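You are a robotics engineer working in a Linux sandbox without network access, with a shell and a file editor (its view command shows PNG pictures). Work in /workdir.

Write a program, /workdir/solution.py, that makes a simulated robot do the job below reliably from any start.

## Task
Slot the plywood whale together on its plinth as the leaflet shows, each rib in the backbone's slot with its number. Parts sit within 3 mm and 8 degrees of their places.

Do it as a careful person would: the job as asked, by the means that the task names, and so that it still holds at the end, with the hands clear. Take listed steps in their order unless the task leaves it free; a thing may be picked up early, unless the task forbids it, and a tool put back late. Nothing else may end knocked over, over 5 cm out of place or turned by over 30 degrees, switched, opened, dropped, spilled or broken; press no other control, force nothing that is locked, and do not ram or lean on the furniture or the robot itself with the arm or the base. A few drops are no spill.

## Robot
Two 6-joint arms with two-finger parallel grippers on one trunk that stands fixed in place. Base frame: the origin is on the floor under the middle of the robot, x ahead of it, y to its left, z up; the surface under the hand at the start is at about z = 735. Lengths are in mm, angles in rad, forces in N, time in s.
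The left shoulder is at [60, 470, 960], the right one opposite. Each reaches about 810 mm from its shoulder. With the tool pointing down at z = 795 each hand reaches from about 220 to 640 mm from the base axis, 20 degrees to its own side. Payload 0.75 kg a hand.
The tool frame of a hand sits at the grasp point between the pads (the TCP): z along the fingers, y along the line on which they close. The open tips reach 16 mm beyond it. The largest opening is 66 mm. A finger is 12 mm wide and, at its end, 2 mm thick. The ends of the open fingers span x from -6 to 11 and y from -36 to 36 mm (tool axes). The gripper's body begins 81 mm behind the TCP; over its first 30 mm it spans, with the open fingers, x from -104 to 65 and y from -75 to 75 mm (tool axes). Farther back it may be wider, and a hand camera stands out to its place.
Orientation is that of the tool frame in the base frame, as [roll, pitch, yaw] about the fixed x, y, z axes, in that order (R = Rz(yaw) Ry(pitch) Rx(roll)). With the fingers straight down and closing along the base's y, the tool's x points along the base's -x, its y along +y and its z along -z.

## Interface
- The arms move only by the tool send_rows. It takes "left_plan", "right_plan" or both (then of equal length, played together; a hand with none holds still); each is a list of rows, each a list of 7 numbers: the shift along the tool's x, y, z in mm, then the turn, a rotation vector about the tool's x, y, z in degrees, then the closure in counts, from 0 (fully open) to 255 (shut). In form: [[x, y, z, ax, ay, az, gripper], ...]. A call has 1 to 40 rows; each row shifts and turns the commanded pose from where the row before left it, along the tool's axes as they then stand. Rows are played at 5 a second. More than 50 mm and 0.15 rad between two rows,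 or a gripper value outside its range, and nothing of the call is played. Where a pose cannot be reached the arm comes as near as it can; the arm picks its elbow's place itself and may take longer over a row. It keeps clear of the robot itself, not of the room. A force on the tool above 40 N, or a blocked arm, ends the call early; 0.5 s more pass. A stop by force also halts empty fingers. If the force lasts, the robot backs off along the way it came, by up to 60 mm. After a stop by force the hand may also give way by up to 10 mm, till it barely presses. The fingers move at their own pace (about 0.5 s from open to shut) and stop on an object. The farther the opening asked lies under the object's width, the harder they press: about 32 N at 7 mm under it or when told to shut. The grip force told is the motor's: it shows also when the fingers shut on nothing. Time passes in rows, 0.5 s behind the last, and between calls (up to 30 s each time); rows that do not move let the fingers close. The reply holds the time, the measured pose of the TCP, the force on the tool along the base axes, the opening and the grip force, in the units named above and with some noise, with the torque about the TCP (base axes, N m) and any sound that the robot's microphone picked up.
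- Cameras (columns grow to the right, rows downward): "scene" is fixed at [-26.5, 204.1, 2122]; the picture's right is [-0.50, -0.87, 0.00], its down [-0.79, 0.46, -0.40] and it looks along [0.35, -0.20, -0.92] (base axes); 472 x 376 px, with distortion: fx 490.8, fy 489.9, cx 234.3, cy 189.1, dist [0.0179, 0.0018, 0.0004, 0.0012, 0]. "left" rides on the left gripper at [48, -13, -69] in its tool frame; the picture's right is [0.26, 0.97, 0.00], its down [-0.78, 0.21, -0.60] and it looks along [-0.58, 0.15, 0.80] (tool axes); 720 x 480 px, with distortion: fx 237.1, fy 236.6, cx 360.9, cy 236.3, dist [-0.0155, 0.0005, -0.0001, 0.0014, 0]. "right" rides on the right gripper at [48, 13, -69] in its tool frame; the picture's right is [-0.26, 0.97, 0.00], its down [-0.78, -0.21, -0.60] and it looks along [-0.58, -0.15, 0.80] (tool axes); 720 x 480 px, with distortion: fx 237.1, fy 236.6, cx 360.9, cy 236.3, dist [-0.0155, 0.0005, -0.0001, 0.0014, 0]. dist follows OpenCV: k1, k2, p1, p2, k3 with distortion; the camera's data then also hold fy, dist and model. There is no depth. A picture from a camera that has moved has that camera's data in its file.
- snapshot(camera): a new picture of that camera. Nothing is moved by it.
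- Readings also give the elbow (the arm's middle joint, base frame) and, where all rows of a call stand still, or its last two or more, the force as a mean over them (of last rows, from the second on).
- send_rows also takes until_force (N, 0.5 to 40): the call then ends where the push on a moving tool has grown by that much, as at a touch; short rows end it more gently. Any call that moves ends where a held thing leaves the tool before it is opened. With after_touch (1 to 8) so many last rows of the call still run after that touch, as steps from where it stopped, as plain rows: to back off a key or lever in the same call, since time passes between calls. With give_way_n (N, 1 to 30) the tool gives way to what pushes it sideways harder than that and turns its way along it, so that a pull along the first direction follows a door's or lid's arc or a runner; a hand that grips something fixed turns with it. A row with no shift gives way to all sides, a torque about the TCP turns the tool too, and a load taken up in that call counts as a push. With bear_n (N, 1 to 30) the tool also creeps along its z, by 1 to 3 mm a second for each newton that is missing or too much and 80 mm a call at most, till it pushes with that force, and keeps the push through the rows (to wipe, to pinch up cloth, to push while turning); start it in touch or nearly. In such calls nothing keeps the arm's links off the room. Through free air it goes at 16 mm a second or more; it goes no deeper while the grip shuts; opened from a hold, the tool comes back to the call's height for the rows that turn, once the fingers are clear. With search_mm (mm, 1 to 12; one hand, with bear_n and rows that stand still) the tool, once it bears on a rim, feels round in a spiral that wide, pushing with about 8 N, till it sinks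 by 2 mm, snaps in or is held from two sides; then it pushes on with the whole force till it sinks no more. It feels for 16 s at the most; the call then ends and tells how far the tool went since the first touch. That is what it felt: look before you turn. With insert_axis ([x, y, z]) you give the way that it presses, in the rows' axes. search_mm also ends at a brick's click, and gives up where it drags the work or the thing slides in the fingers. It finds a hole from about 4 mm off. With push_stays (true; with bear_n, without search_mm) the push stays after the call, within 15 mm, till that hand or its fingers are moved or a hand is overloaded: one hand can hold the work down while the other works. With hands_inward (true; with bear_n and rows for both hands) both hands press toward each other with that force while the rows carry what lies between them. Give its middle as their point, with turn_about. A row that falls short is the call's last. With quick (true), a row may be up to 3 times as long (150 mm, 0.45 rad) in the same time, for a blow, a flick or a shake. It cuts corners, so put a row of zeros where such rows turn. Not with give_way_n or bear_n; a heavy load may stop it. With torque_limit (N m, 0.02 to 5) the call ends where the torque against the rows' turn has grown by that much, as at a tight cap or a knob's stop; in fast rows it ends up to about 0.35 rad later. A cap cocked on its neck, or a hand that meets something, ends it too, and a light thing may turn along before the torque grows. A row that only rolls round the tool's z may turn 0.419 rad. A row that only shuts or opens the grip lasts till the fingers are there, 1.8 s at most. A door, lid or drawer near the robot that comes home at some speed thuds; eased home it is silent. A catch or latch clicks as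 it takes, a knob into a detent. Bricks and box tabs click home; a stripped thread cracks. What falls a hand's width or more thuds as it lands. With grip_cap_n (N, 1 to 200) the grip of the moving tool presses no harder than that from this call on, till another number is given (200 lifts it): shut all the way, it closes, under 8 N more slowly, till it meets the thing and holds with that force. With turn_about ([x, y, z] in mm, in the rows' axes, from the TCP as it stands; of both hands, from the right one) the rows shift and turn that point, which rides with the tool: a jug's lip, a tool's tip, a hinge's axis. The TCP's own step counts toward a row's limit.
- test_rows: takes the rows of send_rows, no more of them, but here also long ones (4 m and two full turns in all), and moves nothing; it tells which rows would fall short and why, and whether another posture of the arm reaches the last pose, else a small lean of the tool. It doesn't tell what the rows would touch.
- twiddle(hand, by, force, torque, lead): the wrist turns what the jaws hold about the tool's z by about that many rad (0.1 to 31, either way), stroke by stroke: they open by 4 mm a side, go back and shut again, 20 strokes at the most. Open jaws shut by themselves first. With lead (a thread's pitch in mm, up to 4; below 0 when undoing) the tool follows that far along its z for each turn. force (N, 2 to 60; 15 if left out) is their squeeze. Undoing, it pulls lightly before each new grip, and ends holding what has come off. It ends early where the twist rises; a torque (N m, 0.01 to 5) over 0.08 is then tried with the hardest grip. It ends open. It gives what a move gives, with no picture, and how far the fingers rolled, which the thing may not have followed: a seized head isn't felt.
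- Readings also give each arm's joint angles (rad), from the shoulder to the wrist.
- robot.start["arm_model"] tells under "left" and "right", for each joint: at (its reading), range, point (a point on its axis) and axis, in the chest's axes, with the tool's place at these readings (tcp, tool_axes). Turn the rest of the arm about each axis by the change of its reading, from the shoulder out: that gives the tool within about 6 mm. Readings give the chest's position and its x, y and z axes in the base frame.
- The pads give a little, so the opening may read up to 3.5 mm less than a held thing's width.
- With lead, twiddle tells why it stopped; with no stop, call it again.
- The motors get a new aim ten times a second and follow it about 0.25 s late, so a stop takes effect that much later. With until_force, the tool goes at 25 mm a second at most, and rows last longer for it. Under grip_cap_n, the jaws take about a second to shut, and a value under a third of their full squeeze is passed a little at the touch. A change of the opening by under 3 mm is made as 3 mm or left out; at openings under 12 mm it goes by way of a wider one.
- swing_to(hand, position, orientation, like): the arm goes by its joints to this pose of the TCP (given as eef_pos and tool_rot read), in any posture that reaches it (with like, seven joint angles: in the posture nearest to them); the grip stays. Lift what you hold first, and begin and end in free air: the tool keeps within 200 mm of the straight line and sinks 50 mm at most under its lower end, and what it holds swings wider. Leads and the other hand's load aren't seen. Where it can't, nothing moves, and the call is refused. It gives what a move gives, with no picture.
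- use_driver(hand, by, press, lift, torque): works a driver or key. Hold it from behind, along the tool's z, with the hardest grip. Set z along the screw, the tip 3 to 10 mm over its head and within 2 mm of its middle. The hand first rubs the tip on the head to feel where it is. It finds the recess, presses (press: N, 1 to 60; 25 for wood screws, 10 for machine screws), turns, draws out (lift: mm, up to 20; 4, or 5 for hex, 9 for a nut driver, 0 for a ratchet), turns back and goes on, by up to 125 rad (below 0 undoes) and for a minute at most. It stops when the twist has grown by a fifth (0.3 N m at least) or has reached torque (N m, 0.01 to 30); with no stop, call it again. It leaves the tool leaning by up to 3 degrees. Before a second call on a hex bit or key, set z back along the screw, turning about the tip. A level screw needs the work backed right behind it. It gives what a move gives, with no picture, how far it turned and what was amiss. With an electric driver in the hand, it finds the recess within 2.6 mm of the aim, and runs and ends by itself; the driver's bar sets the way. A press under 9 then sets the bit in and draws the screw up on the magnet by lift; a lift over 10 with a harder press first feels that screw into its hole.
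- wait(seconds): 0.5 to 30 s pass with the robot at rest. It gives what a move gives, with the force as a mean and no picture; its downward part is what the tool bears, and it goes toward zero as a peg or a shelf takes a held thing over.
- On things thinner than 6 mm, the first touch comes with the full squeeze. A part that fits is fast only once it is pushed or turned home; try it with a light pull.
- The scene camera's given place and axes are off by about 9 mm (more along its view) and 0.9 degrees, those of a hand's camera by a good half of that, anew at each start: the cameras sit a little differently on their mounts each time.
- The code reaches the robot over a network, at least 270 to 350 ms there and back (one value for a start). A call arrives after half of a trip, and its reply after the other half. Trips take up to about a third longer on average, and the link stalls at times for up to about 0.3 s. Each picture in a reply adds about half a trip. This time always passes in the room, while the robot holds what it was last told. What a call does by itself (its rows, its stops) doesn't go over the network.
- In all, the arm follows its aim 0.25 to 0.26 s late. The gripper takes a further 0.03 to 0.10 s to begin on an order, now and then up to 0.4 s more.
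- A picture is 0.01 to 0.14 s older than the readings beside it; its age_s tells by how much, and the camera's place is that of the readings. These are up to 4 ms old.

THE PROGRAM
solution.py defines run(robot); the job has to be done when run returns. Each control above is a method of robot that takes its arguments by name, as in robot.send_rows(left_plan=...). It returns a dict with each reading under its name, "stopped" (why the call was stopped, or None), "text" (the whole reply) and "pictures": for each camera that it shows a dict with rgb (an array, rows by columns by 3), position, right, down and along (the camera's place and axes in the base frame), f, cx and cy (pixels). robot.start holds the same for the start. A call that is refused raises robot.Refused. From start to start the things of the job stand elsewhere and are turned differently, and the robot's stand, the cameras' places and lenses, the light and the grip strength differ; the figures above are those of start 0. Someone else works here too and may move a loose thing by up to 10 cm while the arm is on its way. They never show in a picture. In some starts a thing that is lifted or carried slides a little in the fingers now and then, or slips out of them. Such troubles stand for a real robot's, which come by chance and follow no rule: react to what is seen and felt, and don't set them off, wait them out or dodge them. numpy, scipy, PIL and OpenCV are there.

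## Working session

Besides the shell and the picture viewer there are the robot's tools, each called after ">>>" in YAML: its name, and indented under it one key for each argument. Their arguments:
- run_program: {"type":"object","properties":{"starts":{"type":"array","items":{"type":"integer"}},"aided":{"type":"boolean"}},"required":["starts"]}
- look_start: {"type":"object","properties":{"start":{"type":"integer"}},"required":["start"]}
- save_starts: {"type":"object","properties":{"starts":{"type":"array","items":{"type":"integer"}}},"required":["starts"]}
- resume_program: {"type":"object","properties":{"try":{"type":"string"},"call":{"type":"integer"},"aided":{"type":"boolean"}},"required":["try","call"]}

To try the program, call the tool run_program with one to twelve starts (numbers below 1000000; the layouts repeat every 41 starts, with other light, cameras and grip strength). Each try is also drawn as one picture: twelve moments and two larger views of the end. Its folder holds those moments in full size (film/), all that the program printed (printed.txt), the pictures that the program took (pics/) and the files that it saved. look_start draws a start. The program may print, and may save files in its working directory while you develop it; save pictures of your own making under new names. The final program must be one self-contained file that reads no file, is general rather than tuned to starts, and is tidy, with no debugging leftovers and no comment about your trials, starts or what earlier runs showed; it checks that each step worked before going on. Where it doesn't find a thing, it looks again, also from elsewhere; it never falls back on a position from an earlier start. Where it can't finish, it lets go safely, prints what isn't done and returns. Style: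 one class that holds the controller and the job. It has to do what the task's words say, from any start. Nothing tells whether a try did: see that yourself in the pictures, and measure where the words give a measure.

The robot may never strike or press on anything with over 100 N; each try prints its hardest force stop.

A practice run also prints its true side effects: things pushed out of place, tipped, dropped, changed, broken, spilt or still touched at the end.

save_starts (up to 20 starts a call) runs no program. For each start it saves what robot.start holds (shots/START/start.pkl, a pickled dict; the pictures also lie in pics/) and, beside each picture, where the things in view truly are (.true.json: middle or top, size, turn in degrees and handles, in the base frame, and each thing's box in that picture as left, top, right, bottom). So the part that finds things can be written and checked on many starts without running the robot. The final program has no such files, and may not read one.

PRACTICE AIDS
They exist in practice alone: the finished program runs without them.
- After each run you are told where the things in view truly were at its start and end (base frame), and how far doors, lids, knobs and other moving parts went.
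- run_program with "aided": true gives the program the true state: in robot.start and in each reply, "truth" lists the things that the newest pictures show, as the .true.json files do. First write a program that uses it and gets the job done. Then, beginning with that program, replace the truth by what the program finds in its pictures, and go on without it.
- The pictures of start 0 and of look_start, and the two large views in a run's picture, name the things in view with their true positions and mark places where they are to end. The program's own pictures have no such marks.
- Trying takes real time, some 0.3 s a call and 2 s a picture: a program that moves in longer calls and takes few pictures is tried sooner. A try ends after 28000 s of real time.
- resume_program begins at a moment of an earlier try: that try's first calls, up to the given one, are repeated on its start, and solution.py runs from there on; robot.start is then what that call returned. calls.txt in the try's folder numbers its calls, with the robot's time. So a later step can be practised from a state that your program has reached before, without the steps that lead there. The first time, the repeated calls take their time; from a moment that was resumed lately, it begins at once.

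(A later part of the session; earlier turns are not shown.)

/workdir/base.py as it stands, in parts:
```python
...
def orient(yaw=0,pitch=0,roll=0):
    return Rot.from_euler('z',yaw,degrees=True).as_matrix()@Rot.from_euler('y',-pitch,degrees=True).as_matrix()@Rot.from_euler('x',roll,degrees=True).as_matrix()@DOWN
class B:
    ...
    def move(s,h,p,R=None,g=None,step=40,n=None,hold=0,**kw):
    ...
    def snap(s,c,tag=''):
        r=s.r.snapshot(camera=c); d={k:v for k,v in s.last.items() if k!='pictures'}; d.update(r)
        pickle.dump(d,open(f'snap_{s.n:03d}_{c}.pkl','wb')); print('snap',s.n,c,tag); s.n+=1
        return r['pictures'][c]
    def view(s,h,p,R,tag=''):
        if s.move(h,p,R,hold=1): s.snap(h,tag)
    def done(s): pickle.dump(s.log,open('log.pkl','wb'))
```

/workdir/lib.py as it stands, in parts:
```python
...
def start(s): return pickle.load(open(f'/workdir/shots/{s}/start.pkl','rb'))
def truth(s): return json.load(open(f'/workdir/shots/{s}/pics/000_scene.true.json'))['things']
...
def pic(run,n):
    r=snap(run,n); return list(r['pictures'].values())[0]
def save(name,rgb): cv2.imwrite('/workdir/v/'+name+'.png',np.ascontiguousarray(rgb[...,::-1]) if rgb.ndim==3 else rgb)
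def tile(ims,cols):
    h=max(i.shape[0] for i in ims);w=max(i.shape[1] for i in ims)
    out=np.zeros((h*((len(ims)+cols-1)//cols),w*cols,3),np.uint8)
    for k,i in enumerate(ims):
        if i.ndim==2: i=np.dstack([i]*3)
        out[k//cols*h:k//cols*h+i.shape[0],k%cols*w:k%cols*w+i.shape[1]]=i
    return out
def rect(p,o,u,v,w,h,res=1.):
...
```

View /workdir/v/a.png

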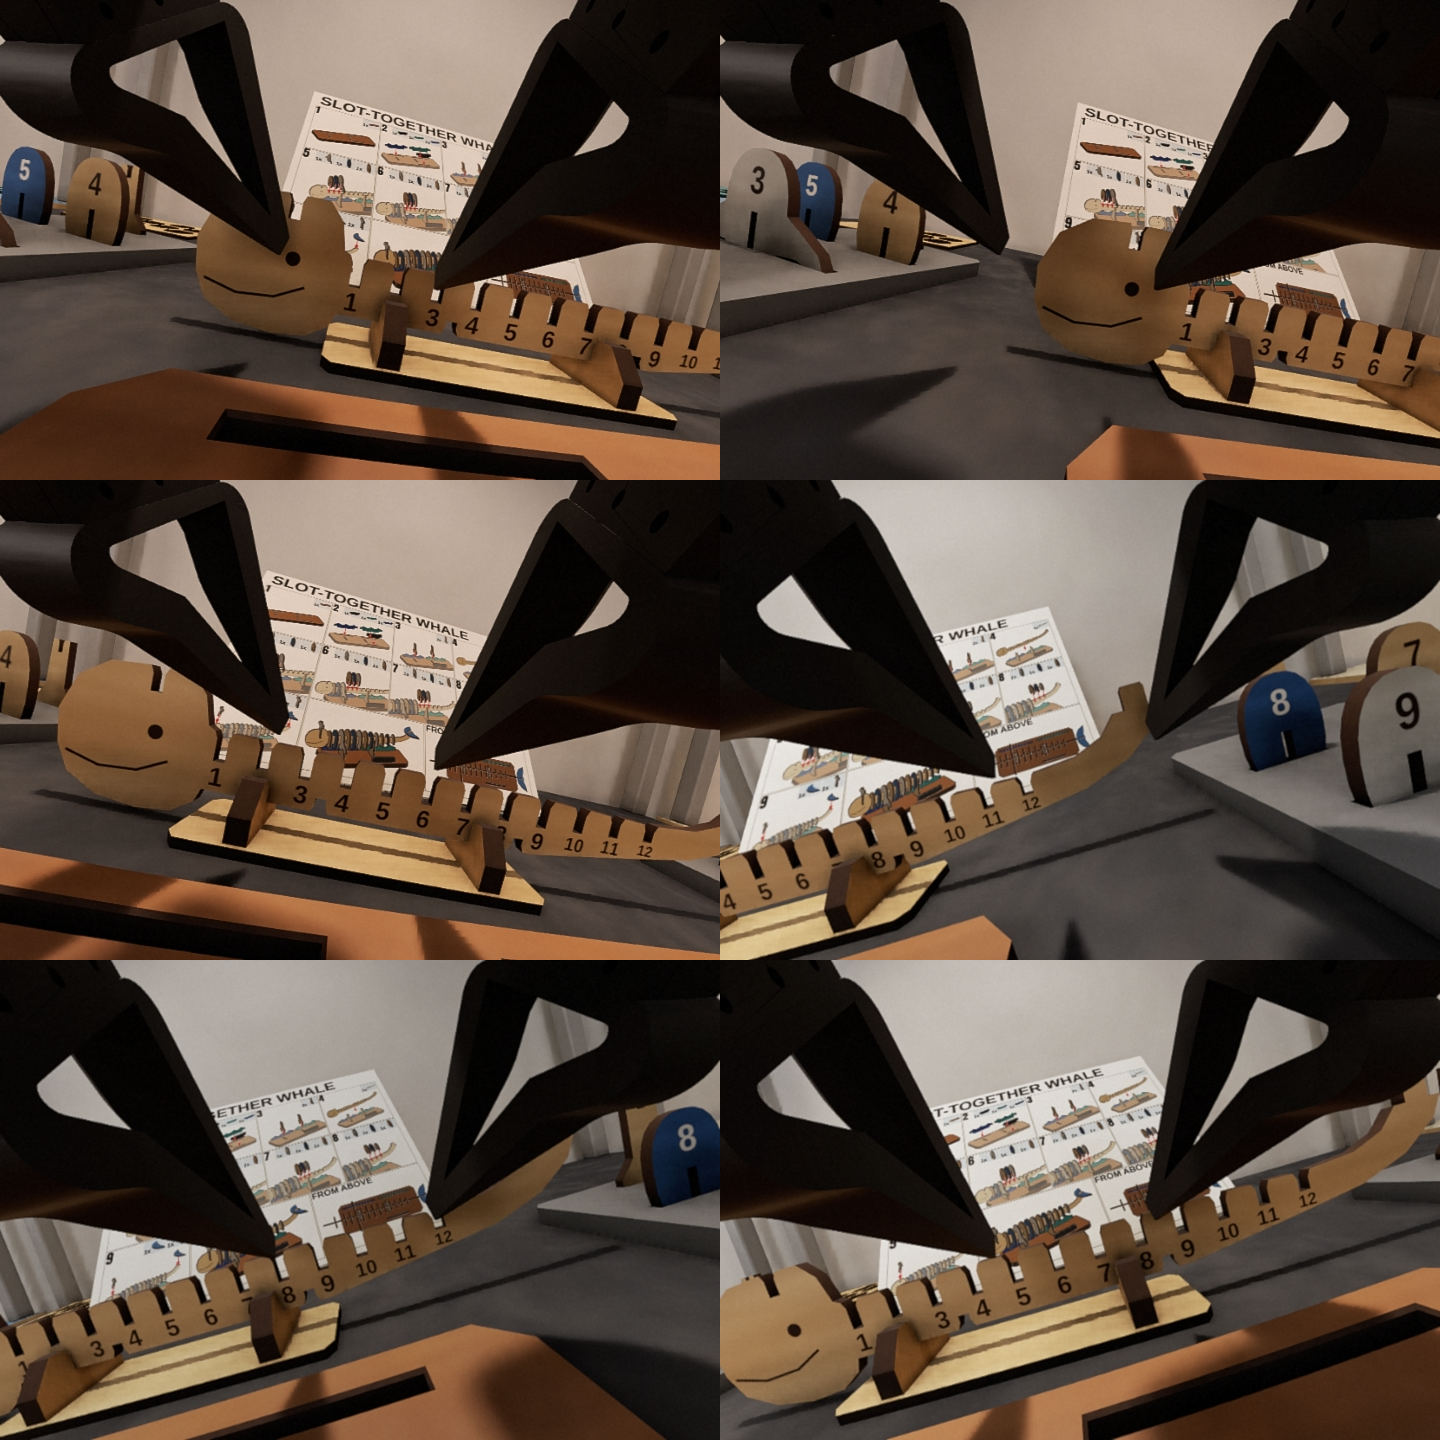

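View /workdir/v/b.png

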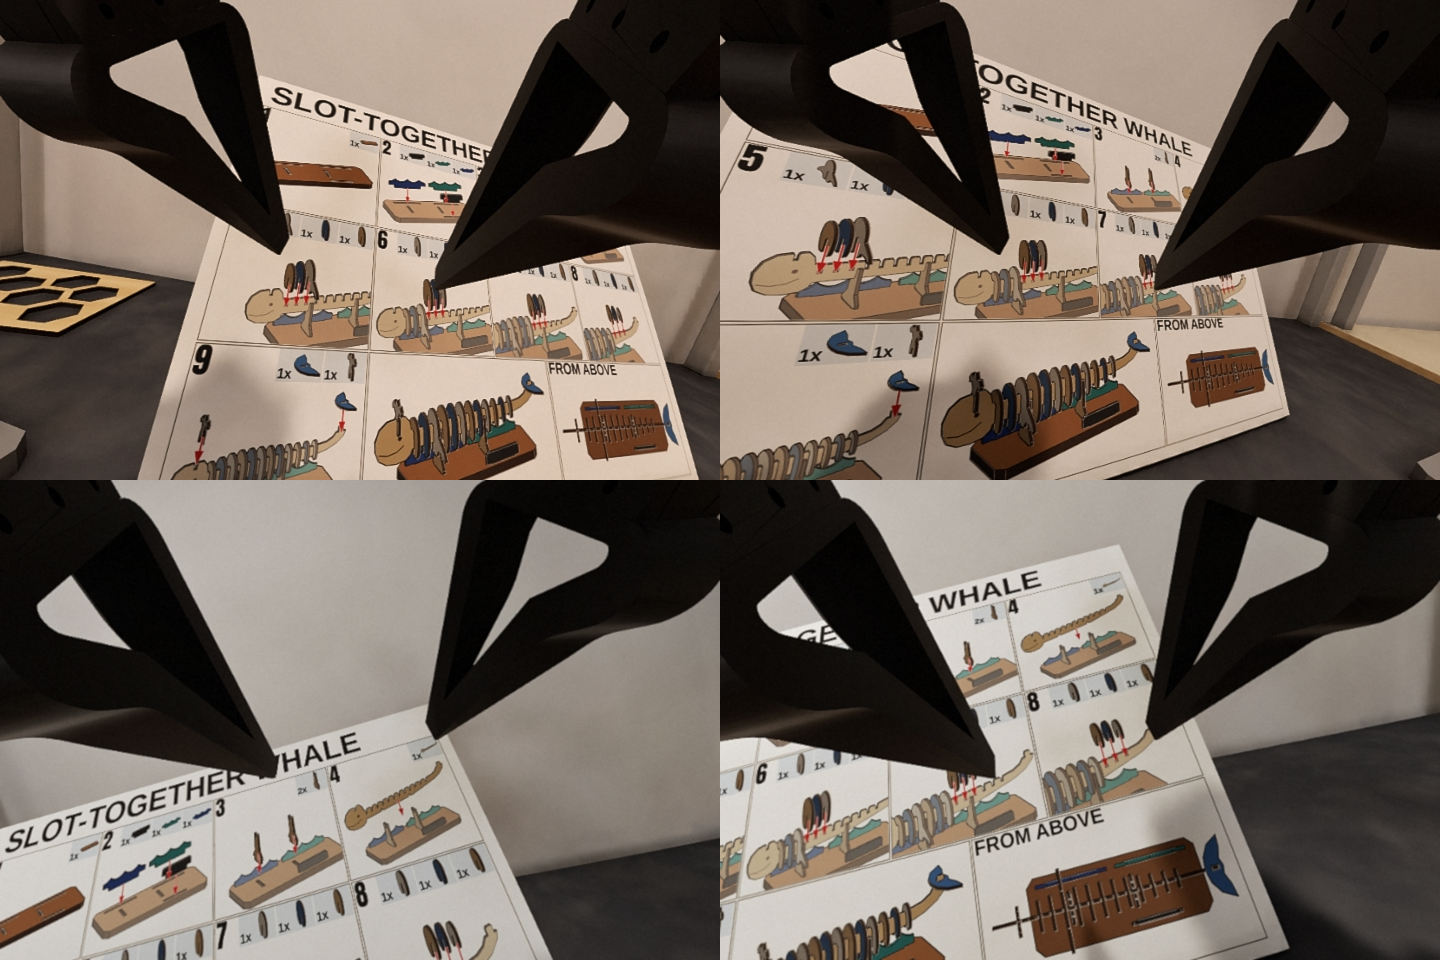

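View /workdir/v/c.png

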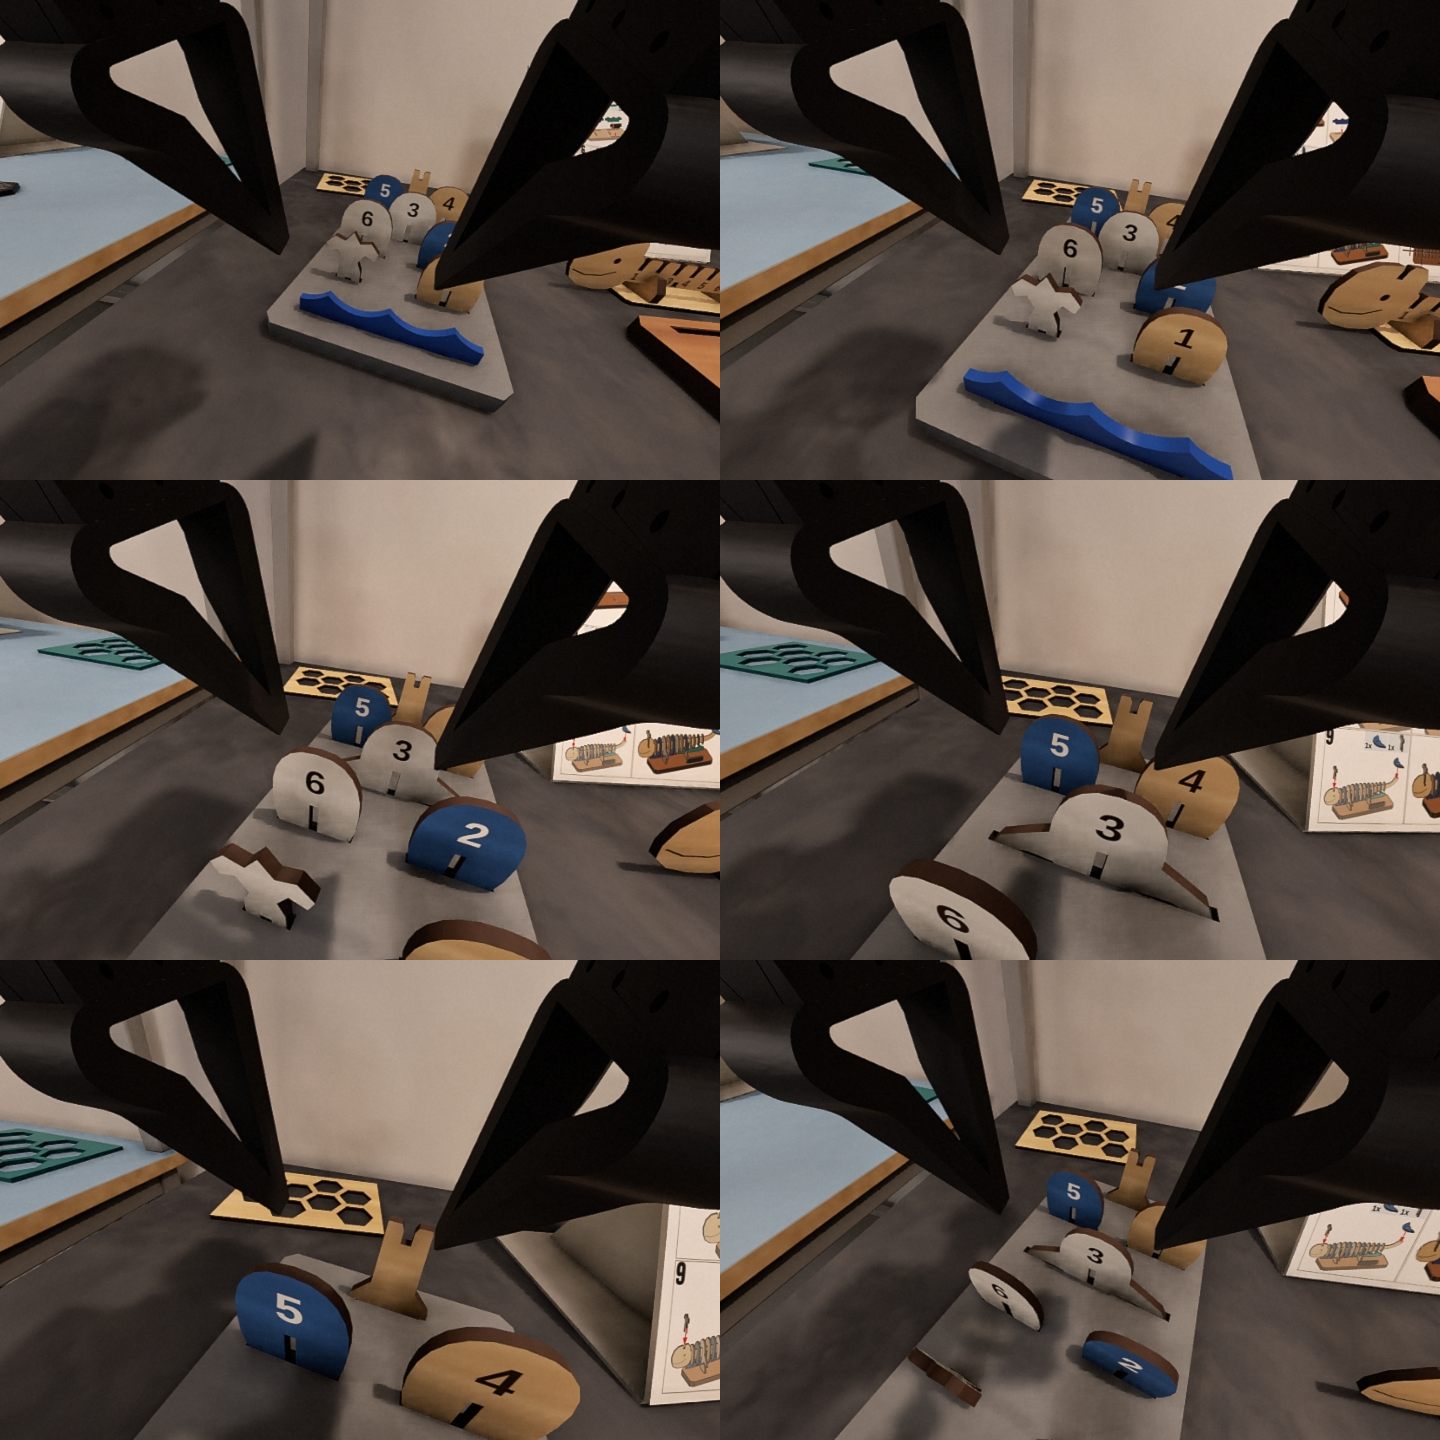

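```bash
cd /workdir; cat > mk.py <<'E'
from lib import *
a=np.radians(5); ex=np.array([np.cos(a),np.sin(a),0]); ey=np.array([-np.sin(a),np.cos(a),0]); c=np.array([418,-26,755.])
ims=[rect(pic(5,n),c+ex*90+ey*190,-ey,-ex,760,360,.5) for n in(0,1,21,22)]
save('a',tile(ims,2))
E
python3 mk.py
```

```text
(no output)
```

View /workdir/v/a.png

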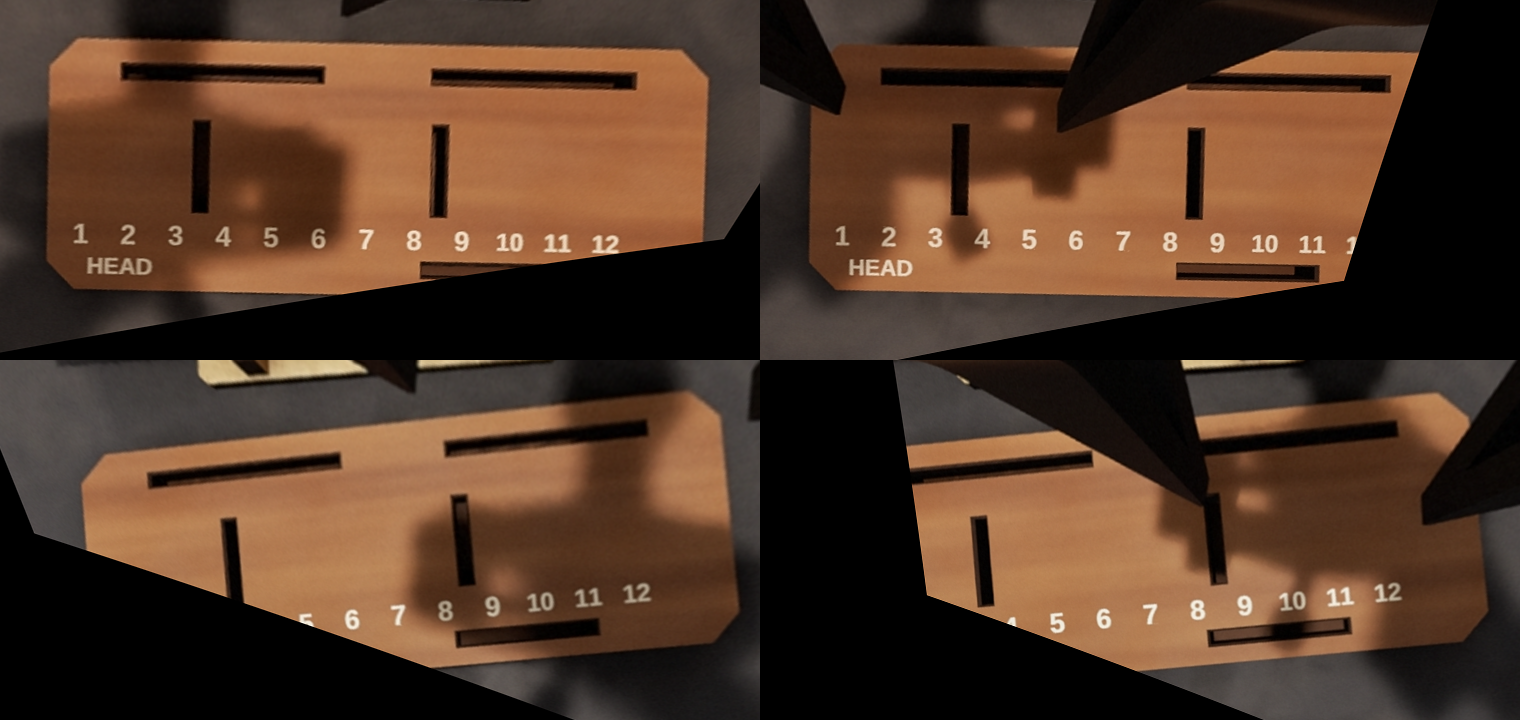

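```bash
cd /workdir; cat base.py > solution.py; cat >> solution.py <<'E'
def run(robot):
    b=B(robot)
    t=[x for x in robot.start['truth'] if x['name']=='slotted plinth'][0]; c=np.array(t['centre']); 
    rng=np.random.default_rng(1)
    for h,sg in(('left',1),('right',-1)):
        b.move(h,[520,sg*330,1120],orient(0,50))
        for g in(0,60,120,180,225,255):
            b.move(h,b.cmd[h][0],g=g,n=3); b.snap(h,'fingers')
        b.move(h,[420,sg*250,950],orient(0,0),g=180)
        for yaw,pitch,roll in[(0,0,0),(0,20,0),(0,35,0),(-sg*40,0,0),(-sg*90,0,0),(-sg*90,20,0),(-sg*90,-15,0),(sg*40,-10,0),(sg*90,-25,0),(sg*90,0,0),(0,0,-sg*25),(0,10,0)]:
            for k in range(2):
                R=orient(yaw,pitch,roll)
                d=R@np.array([0,0,1.]); 
                p=c+[rng.uniform(-30,30),sg*rng.uniform(20,130),rng.uniform(85,130)]
                b.view(h,p,R,'cal')
        b.move(h,[420,sg*330,950],orient(0,0))
    b.done()
E
```

```text
(no output)
```

>>> run_program:
  starts: [0,8,14]
  aided: true

```text
start 0: the program ran to its end; ended at 155 s after 126 calls; force stops 0; side effects: none; picture: runs/006_start0/film.png
truly, at the start (base frame, mm): slotted plinth middle [418.0, -26.0, 745.0], turned -85.0 degrees; plywood leg middle [662.0, 349.0, 782.0], turned -100.0 degrees; plywood leg middle [617.0, -382.0, 782.0], turned -86.0 degrees; blue wave middle [396.0, 398.0, 757.0], turned -100.0 degrees; teal wave middle [402.0, -397.0, 757.0], turned -86.0 degrees; black name plate middle [348.0, -401.0, 756.0], turned -86.0 degrees; beige rib middle [441.0, 343.0, 772.0], turned -100.0 degrees; blue rib middle [494.0, 333.0, 776.0], turned -100.0 degrees; white flipper rib middle [556.0, 369.0, 779.0], turned -100.0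 degrees; beige rib middle [600.0, 314.0, 780.0], turned -100.0 degrees; blue rib middle [617.0, 404.0, 779.0], turned -100.0 degrees; white rib middle [511.0, 424.0, 778.0], turned -100.0 degrees; beige rib middle [566.0, -432.0, 775.0], turned -86.0 degrees; blue rib middle [560.0, -340.0, 772.0], turned -86.0 degrees; white rib middle [506.0, -344.0, 769.0], turned -86.0 degrees; beige rib middle [459.0, -439.0, 766.0], turned -86.0 degrees
truly, at the end (base frame, mm): slotted plinth middle [418.0, -26.0, 745.0], turned -85.0 degrees; plywood leg middle [662.0, 349.0, 782.0], turned -100.0 degrees; plywood leg middle [617.0, -382.0, 782.0], turned -86.0 degrees; blue wave middle [396.0, 398.0, 757.0], turned -100.0 degrees; teal wave middle [402.0, -397.0, 757.0], turned -86.0 degrees; black name plate middle [348.0, -401.0, 756.0], turned -86.0 degrees; beige rib middle [441.0, 343.0, 772.0], turned -100.0 degrees; blue rib middle [494.0, 333.0, 776.0], turned -100.0 degrees; white flipper rib middle [556.0, 369.0, 779.0], turned -100.0 degrees; beige rib middle [600.0, 314.0, 780.0], turned -100.0 degrees; blue rib middle [617.0, 404.0, 779.0], turned -100.0 degrees; white rib middle [511.0, 424.0, 778.0], turned -100.0 degrees; beige rib middle [566.0, -432.0, 775.0], turned -86.0 degrees; blue rib middle [560.0, -340.0, 772.0], turned -86.0 degrees; white rib middle [506.0, -344.0, 769.0], turned -86.0 degrees; beige rib middle [459.0, -439.0, 766.0], turned -86.0 degrees
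to [ 394.4 -115.6  847.1] err [  0.1  -2.  -10.8] [-1.4  0.5 -0.1] dq [  0  28 -11 -11   7   8] F [8.1, 8.8, -2.2] op 18.9 
snap 44 right cal
r t 117.8 to [ 431.5 -117.9  849.4] err [ 1.  -3.5 -0.2] [-0.6 -0.3 -0.4] dq [ -3  -2   6 -11   1   8] F [-7.5, -7.4, -0.3] op 18.9 
snap 45 right cal
r t 119.8 to [ 440.  -115.5  866.5] err [  0.3  -2.7 -11.1] [-1.   0.7 -0.2] dq [-2 24 -4 -8 -1  6] F [9.8, 6.7, -1.7] op 18.9 
snap 46 right cal
r t 121.8 to [ 408.5 -105.8  838.8] err [  0.7  -3.2 -10.8] [-1.   0.6  0.1] dq [-4 25 -4 -8  0  0] F [8.4, 7.3, -2.2] op 18.9 
snap 47 right cal
r t 124.5 to [447.8 -72.8 841.6] err [ 1.5 -1.8 -0.4] [-0.5 -0.1 -0.1] dq [ -2  12 -19  -7  14  -3] F [-6.5, -7.8, 0.4] op 18.9 
snap 48 right cal
r t 126.5 to [392.4 -74.4 864.3] err [  0.3  -2.5 -14.3] [-1.7  0.4  0.2] dq [  2  34  -8 -13   4   1] F [10.8, 13.8, -1.4] op 18.9 
snap 49 right cal
r t 131.6 to [429.9 -60.2 846.9] err [  0.7  -3.  -15.6] [-1.6  0.5  0.2] dq [ -1  37 -17 -13   6  -1] F [11.9, 12.5, -1.6] op 18.9 
snap 50 right cal
r t 133.5 to [ 413.3 -119.1  850.5] err [  1.   -2.6 -11.4] [-1.3  0.6 -0.1] dq [ -1  28 -11 -13   4   4] F [8.2, 8.6, -2.6] op 18.9 
snap 51 right cal
r t 136.5 to [ 423.2 -138.4  862.7] err [ 0.  -0.4 -9.3] [-1.   0.3  0.5] dq [  2  22  -9 -15   1   1] F [8.0, 5.1, -2.3] op 18.9 
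snap 52 right cal
r t 138.4 to [409.9 -95.3 846.5] err [-1.9 -2.9 -1. ] [-0.6 -0.1  0.1] dq [  1  -5   9 -13   0   6] F [-6.3, -5.2, 1.4] op 18.9 
snap 53 right cal
r t 140.7 to [394.6 -68.4 842.8] err [ 0.1 -2.6 -1.4] [-0.5 -0.5 -0.1] dq [  2  -4  10 -13  -6   8] F [-7.2, -9.0, 0.8] op 18.9 
snap 54 right cal
r t 142.4 to [406.8 -80.4 856. ] err [ -0.3  -5.3 -11.5] [-1.5  0.5 -0.3] dq [ -2  19   8 -11  -2   6] F [-2.1, -2.5, -2.5] op 18.9 
snap 55 right cal
r t 146.6 to [ 446.3 -131.2  865.6] err [ 0.6 -1.7 -7. ] [-1.   0.4 -0.1] dq [  1  16  -6 -15   2  12] F [1.9, 1.3, -2.4] op 18.9 
snap 56 right cal
r t 148.3 to [ 433.6 -111.7  871.3] err [ -3.5  -3.3 -13.1] [-1.4  1.3  0.1] dq [  1  22   3 -11   6   6] F [0.7, 0.1, -4.0] op 18.9 
snap 57 right cal
r t 150.6 to [ 429.4 -101.   833.5] err [ 1.  -3.3 -0.4] [-0.4 -0.2  0.1] dq [-3 -2  5 -9 -1  1] F [-6.0, -7.6, 0.6] op 18.9 
snap 58 right cal
r t 152.3 to [417.3 -69.4 836. ] err [-0.  -1.2 -0.6] [-0.6 -0.3  0.3] dq [  2   3   0 -11   5   1] F [-6.8, -8.5, 1.6] op 18.9 
snap 59 right cal
r t 155.3 to [ 420. -330.  950.] err [ 3.  -0.5 -4.4] [-0.2 -0.2 -0.2] dq [ -3  12   0  -3 -13   4] F [7.6, 4.3, -1.1] op 18.9

start 8: the program ran to its end; ended at 162 s after 124 calls; force stops 0; side effects: none; picture: runs/006_start8/film.png
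truly, at the start (base frame, mm): slotted plinth middle [378.0, 19.0, 745.0], turned -84.0 degrees; plywood leg middle [543.0, 434.0, 782.0], turned -89.0 degrees; plywood leg middle [553.0, -313.0, 782.0], turned -84.0 degrees; blue wave middle [273.0, 429.0, 757.0], turned -89.0 degrees; teal wave middle [338.0, -335.0, 757.0], turned -84.0 degrees; black name plate middle [284.0, -340.0, 756.0], turned -84.0 degrees; beige rib middle [328.0, 384.0, 772.0], turned -89.0 degrees; blue rib middle [382.0, 385.0, 776.0], turned -89.0 degrees; white flipper rib middle [435.0, 432.0, 779.0], turned -89.0 degrees; beige rib middle [490.0, 387.0, 780.0], turned -89.0 degrees; blue rib middle [488.0, 479.0, 779.0], turned -89.0 degrees; white rib middle [380.0, 477.0, 778.0], turned -89.0 degrees; beige rib middle [504.0, -364.0, 775.0], turned -84.0 degrees; blue rib middle [494.0, -273.0, 772.0], turned -84.0 degrees; white rib middle [440.0, -278.0, 769.0], turned -84.0 degrees; beige rib middle [396.0, -375.0, 766.0], turned -84.0 degrees
truly, at the end (base frame, mm): slotted plinth middle [378.0, 19.0, 745.0], turned -84.0 degrees; plywood leg middle [543.0, 434.0, 782.0], turned -89.0 degrees; plywood leg middle [553.0, -313.0, 782.0], turned -84.0 degrees; blue wave middle [273.0, 429.0, 757.0], turned -89.0 degrees; teal wave middle [338.0, -335.0, 757.0], turned -84.0 degrees; black name plate middle [284.0, -340.0, 756.0], turned -84.0 degrees; beige rib middle [328.0, 384.0, 772.0], turned -89.0 degrees; blue rib middle [382.0, 385.0, 776.0], turned -89.0 degrees; white flipper rib middle [435.0, 432.0, 779.0], turned -89.0 degrees; beige rib middle [490.0, 387.0, 780.0], turned -89.0 degrees; blue rib middle [488.0, 479.0, 779.0], turned -89.0 degrees; white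 rib middle [380.0, 477.0, 778.0], turned -89.0 degrees; beige rib middle [504.0, -364.0, 775.0], turned -84.0 degrees; blue rib middle [494.0, -273.0, 772.0], turned -84.0 degrees; white rib middle [440.0, -278.0, 769.0], turned -84.0 degrees; beige rib middle [396.0, -375.0, 766.0], turned -84.0 degrees
2  0.3] dq [ -1  21   3 -10  -3  -4] F [7.5, 11.9, -3.0] op 19.0 
snap 43 right cal
r t 122.1 to [354.4 -70.6 847.1] err [ -0.3  -1.5 -11. ] [-1.4  0.1 -0. ] dq [  3  26  -7 -13   3  11] F [6.5, 9.9, -2.2] op 19.0 
snap 44 right cal
r t 124.0 to [391.5 -72.9 849.4] err [ 1.9 -3.5  1.7] [-0.3 -0.5 -0. ] dq [-2 -9 10 -9 -3  1] F [-7.2, -8.6, 0.2] op 19.0 
snap 45 right cal
r t 126.2 to [400.  -70.5 866.5] err [  0.9  -0.9 -10.5] [-1.3  0.5  0.5] dq [  1  28 -16 -15  10   4] F [8.4, 9.2, -2.1] op 19.0 
snap 46 right cal
r t 128.3 to [368.5 -60.8 838.8] err [ 0.4 -1.4 -8.3] [-1.2  0.1  0.7] dq [  1  21  -9 -17   5   1] F [6.2, 6.1, -2.5] op 19.0 
snap 47 right cal
SKIP right [407.77 -27.75 841.56] 45.425033935919565 [ 0.96  1.22  0.24 -0.16  1.88 -0.65]
r t 131.0 to [352.4 -29.4 864.3] err [ 0.6 -1.6 -0.2] [-0.2 -0.4  0.2] dq [ 0 -7 16 -7 -7  0] F [-7.5, -13.9, -0.6] op 19.0 
snap 48 right cal
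r t 136.3 to [389.9 -15.2 846.9] err [ -1.3  -0.8 -16.4] [-1.7  0.4  0.8] dq [  6  38 -21 -11  11  -4] F [12.0, 12.8, -2.5] op 19.0 
snap 49 right cal
r t 138.5 to [373.3 -74.1 850.5] err [  0.8  -2.1 -12.3] [-1.5  0.4  0.3] dq [  1  29 -11 -13   6   2] F [8.6, 8.9, -2.5] op 19.0 
snap 50 right cal
r t 141.5 to [383.2 -93.4 862.7] err [ 0.2 -0.7 -9.1] [-0.9  0.3  0.7] dq [ 2 23 -8 -9  0 -5] F [8.1, 6.7, -2.5] op 19.0 
snap 51 right cal
r t 143.5 to [369.9 -50.3 846.5] err [-2.  -2.6 -1. ] [-0.4 -0.2  0.4] dq [ 2 -7 13 -8 -2 -2] F [-5.1, -6.2, 1.4] op 19.0 
snap 52 right cal
r t 146.1 to [354.6 -23.4 842.8] err [ 1.6 -2.5 -1.1] [-0.3 -0.5 -0.1] dq [ -1  -6  14 -10  -9   5] F [-6.0, -9.7, 0.3] op 19.0 
snap 53 right cal
r t 147.8 to [366.8 -35.4 856. ] err [  0.6  -2.3 -14. ] [-1.1  0.  -0.4] dq [  0  22   7 -10 -14  10] F [7.4, 11.0, -3.2] op 19.0 
snap 54 right cal
r t 152.1 to [406.3 -86.2 865.6] err [ 1.5 -0.5 -9.1] [-1.   0.1 -0.2] dq [  1  21  -8 -16  -5  13] F [5.3, 6.0, -3.7] op 19.0 
snap 55 right cal
r t 154.0 to [393.6 -66.7 871.3] err [ -1.7  -1.1 -10.5] [-1.2  0.4  0.1] dq [  5  17   2 -12  -5   9] F [-2.1, -2.2, -3.9] op 19.0 
snap 56 right cal
r t 156.5 to [389.4 -56.  833.5] err [ 0.4 -3.3  0.9] [-0.3 -0.4  0. ] dq [ -1  -9  15 -11  -5   4] F [-6.6, -9.1, 0.2] op 19.0 
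snap 57 right cal
r t 158.4 to [377.3 -24.4 836. ] err [ 1.6 -1.4 -0.4] [-0.4 -0.5  0.4] dq [  0  -2   6 -13  -2   1] F [-6.0, -9.3, 0.6] op 19.0 
snap 58 right cal
r t 161.7 to [ 420. -330.  950.] err [ 2.9 -0.7 -4.7] [ 0.1 -0.1  0.1] dq [ -4  11   2   0 -14  -5] F [7.1, 3.5, -0.9] op 19.0

start 14: the program ran to its end; ended at 149 s after 122 calls; force stops 0; side effects: none; picture: runs/006_start14/film.png
truly, at the start (base frame, mm): slotted plinth middle [411.0, 38.0, 745.0], turned -93.0 degrees; plywood leg middle [619.0, 426.0, 782.0], turned -88.0 degrees; plywood leg middle [560.0, -412.0, 782.0], turned -117.0 degrees; blue wave middle [349.0, 417.0, 757.0], turned -88.0 degrees; teal wave middle [367.0, -316.0, 757.0], turned -117.0 degrees; black name plate middle [319.0, -292.0, 756.0], turned -117.0 degrees; beige rib middle [405.0, 373.0, 772.0], turned -88.0 degrees; blue rib middle [459.0, 375.0, 776.0], turned -88.0 degrees; white flipper rib middle [511.0, 423.0, 779.0], turned -88.0 degrees; beige rib middle [567.0, 378.0, 780.0], turned -88.0 degrees; blue rib middle [564.0, 470.0, 779.0], turned -88.0 degrees; white rib middle [456.0, 467.0, 778.0], turned -88.0 degrees; beige rib middle [491.0, -429.0, 775.0], turned -117.0 degrees; blue rib middle [533.0, -347.0, 772.0], turned -117.0 degrees; white rib middle [484.0, -323.0, 769.0], turned -117.0 degrees; beige rib middle [395.0, -381.0, 766.0], turned -117.0 degrees
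truly, at the end (base frame, mm): slotted plinth middle [411.0, 38.0, 745.0], turned -93.0 degrees; plywood leg middle [619.0, 426.0, 782.0], turned -88.0 degrees; plywood leg middle [560.0, -412.0, 782.0], turned -117.0 degrees; blue wave middle [349.0, 417.0, 757.0], turned -88.0 degrees; teal wave middle [367.0, -316.0, 757.0], turned -117.0 degrees; black name plate middle [319.0, -292.0, 756.0], turned -117.0 degrees; beige rib middle [405.0, 373.0, 772.0], turned -88.0 degrees; blue rib middle [459.0, 375.0, 776.0], turned -88.0 degrees; white flipper rib middle [511.0, 423.0, 779.0], turned -88.0 degrees; beige rib middle [567.0, 378.0, 780.0], turned -88.0 degrees; white rib middle [456.0, 467.0, 778.0], turned -88.0 degrees; beige rib middle [491.0, -429.0, 775.0], turned -117.0 degrees; blue rib middle [533.0, -347.0, 772.0], turned -117.0 degrees; white rib middle [484.0, -323.0, 769.0], turned -117.0 degrees; beige rib middle [395.0, -381.0, 766.0], turned -117.0 degrees; blue rib middle [443.0, -405.0, 763.0], turned -117.0 degrees
9 
snap 42 right cal
r t 111.4 to [381.3 -10.9 849. ] err [  0.4  -2.5 -14.7] [-1.5  0.2  0.3] dq [  2  31  -7 -12   1  -1] F [9.0, 14.2, -2.4] op 18.9 
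snap 43 right cal
r t 114.3 to [387.4 -51.6 847.1] err [  0.1  -1.2 -12.6] [-1.2  0.5 -0.3] dq [  1  30 -12  -6   4   8] F [8.3, 11.2, -3.2] op 18.9 
snap 44 right cal
r t 116.0 to [424.5 -53.9 849.4] err [ 2.3 -2.5  0.7] [-0.1 -0.4 -0.5] dq [-4 -3  4 -6 -3  8] F [-9.2, -9.7, 0.1] op 18.9 
snap 45 right cal
r t 118.2 to [433.  -51.5 866.5] err [  1.2  -1.7 -12.3] [-1.3  0.7  0.1] dq [  0  31 -18 -12  10   4] F [9.0, 8.6, -1.8] op 18.9 
snap 46 right cal
r t 120.2 to [401.5 -41.8 838.8] err [  1.2  -2.3 -12.4] [-1.3  0.4  0.3] dq [  0  27 -12 -13   5   1] F [7.2, 7.7, -3.3] op 18.9 
snap 47 right cal
SKIP right [440.77  -8.75 841.56] 38.37349045264533 [ 0.93  1.03  0.58 -0.14  1.69 -0.64]
SKIP right [385.39 -10.36 864.34] 10.320008128108295 [ 1.    1.22  0.03 -0.15  2.05 -0.62]
r t 125.3 to [422.9   3.8 846.9] err [2.5 0.5 2.9] [ 0.1 -0.8  0.5] dq [  0   7 -24  -9   8  -8] F [-4.0, -4.9, 1.5] op 18.9 
snap 48 right cal
r t 127.4 to [406.3 -55.1 850.5] err [ -3.  -5. -18.] [-2.1  1.3 -0. ] dq [ 1 33  0 -7 10  4] F [2.3, 2.2, -3.0] op 18.9 
snap 49 right cal
r t 130.3 to [416.2 -74.4 862.7] err [ -0.2  -0.9 -10.3] [-0.8  0.4  0.5] dq [-1 23 -7 -4  3 -7] F [8.6, 5.3, -2.8] op 18.9 
snap 50 right cal
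r t 132.2 to [402.9 -31.3 846.5] err [-0.6 -1.5  1. ] [-0.1 -0.2  0.3] dq [-1 -6  6 -3  0 -4] F [-5.6, -5.9, 1.6] op 18.9 
snap 51 right cal
r t 134.5 to [387.6  -4.4 842.8] err [ 1.  -0.6  0.4] [ 0.1 -0.4  0.1] dq [-2 -5  8 -3 -8 -3] F [-8.7, -12.5, 0.0] op 18.9 
snap 52 right cal
r t 136.2 to [399.8 -16.4 856. ] err [  1.   -2.  -12.7] [-0.9  0.2 -0.2] dq [-1 23 -1 -7 -6  3] F [5.7, 6.8, -2.8] op 18.9 
snap 53 right cal
r t 140.4 to [439.3 -67.2 865.6] err [  0.8  -1.9 -11.1] [-1.   0.6 -0.3] dq [  0  23  -6 -11   0  11] F [2.2, 3.0, -2.8] op 18.9 
snap 54 right cal
r t 142.1 to [426.6 -47.7 871.3] err [ -2.1  -2.1 -11.9] [-1.   0.7  0. ] dq [ 0 18  3 -6 -2  4] F [-1.0, -1.0, -5.0] op 18.9 
snap 55 right cal
r t 144.4 to [422.4 -37.  833.5] err [ 1.9 -1.4  0.7] [-0.1 -0.3 -0.1] dq [-1  0 -2 -5  1  2] F [-6.2, -10.1, 0.0] op 18.9 
snap 56 right cal
r t 146.1 to [410.3  -5.4 836. ] err [-0.3 -0.5  0.2] [-0.2 -0.3  0.1] dq [ 2 -3  6 -7 -1  3] F [-6.6, -10.9, 0.1] op 18.9 
snap 57 right cal
r t 149.3 to [ 420. -330.  950.] err [ 3.6  0.2 -5.5] [ 0.3 -0.1 -0.3] dq [ -6  15   0   5 -17  -2] F [7.0, 3.0, -1.2] op 18.9
```

```bash
cd /workdir; ls runs; python3 -c "
from lib import *
print({tuple(truth(s)[0]['foot_top_z']) for s in list(range(20))+list(range(41,61))},{tuple(np.round(start(s)['chest position'])) for s in range(20)})"
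```

```text
002_start1
003_start0
005_start0
006_start0
006_start14
006_start8
{(735.0, 755.0)} {(np.float64(0.0), np.float64(0.0), np.float64(960.0))}
```

```bash
cd /workdir; cat >> lib.py <<'E'
def snap(run,n):
    d=f'{run:03d}_*' if isinstance(run,int) else run
    return pickle.load(open(glob.glob(f'/workdir/runs/{d}/snap_{n:03d}_*.pkl')[0],'rb'))
def snaps(run):
    for f in sorted(glob.glob(f'/workdir/runs/{run}/snap_*.pkl')):
        yield int(f.split('_')[-2]),f.split('_')[-1][:-4],pickle.load(open(f,'rb'))
E
cat > mk.py <<'E'
from lib import *
S=list(snaps('006_start0'))
print([(n,r['left_opening']) for n,h,r in S[:6]])
R=[x for x in S if x[1]=='right']
save('a',tile([x[2]['pictures'][x[1]]['rgb'] for x in(S[0],S[5],R[0],R[4])],2))
E
python3 mk.py
```

```text
[(0, 65.9), (1, 49.9), (2, 34.9), (3, 18.9), (4, 8.0), (5, 0.0)]
```

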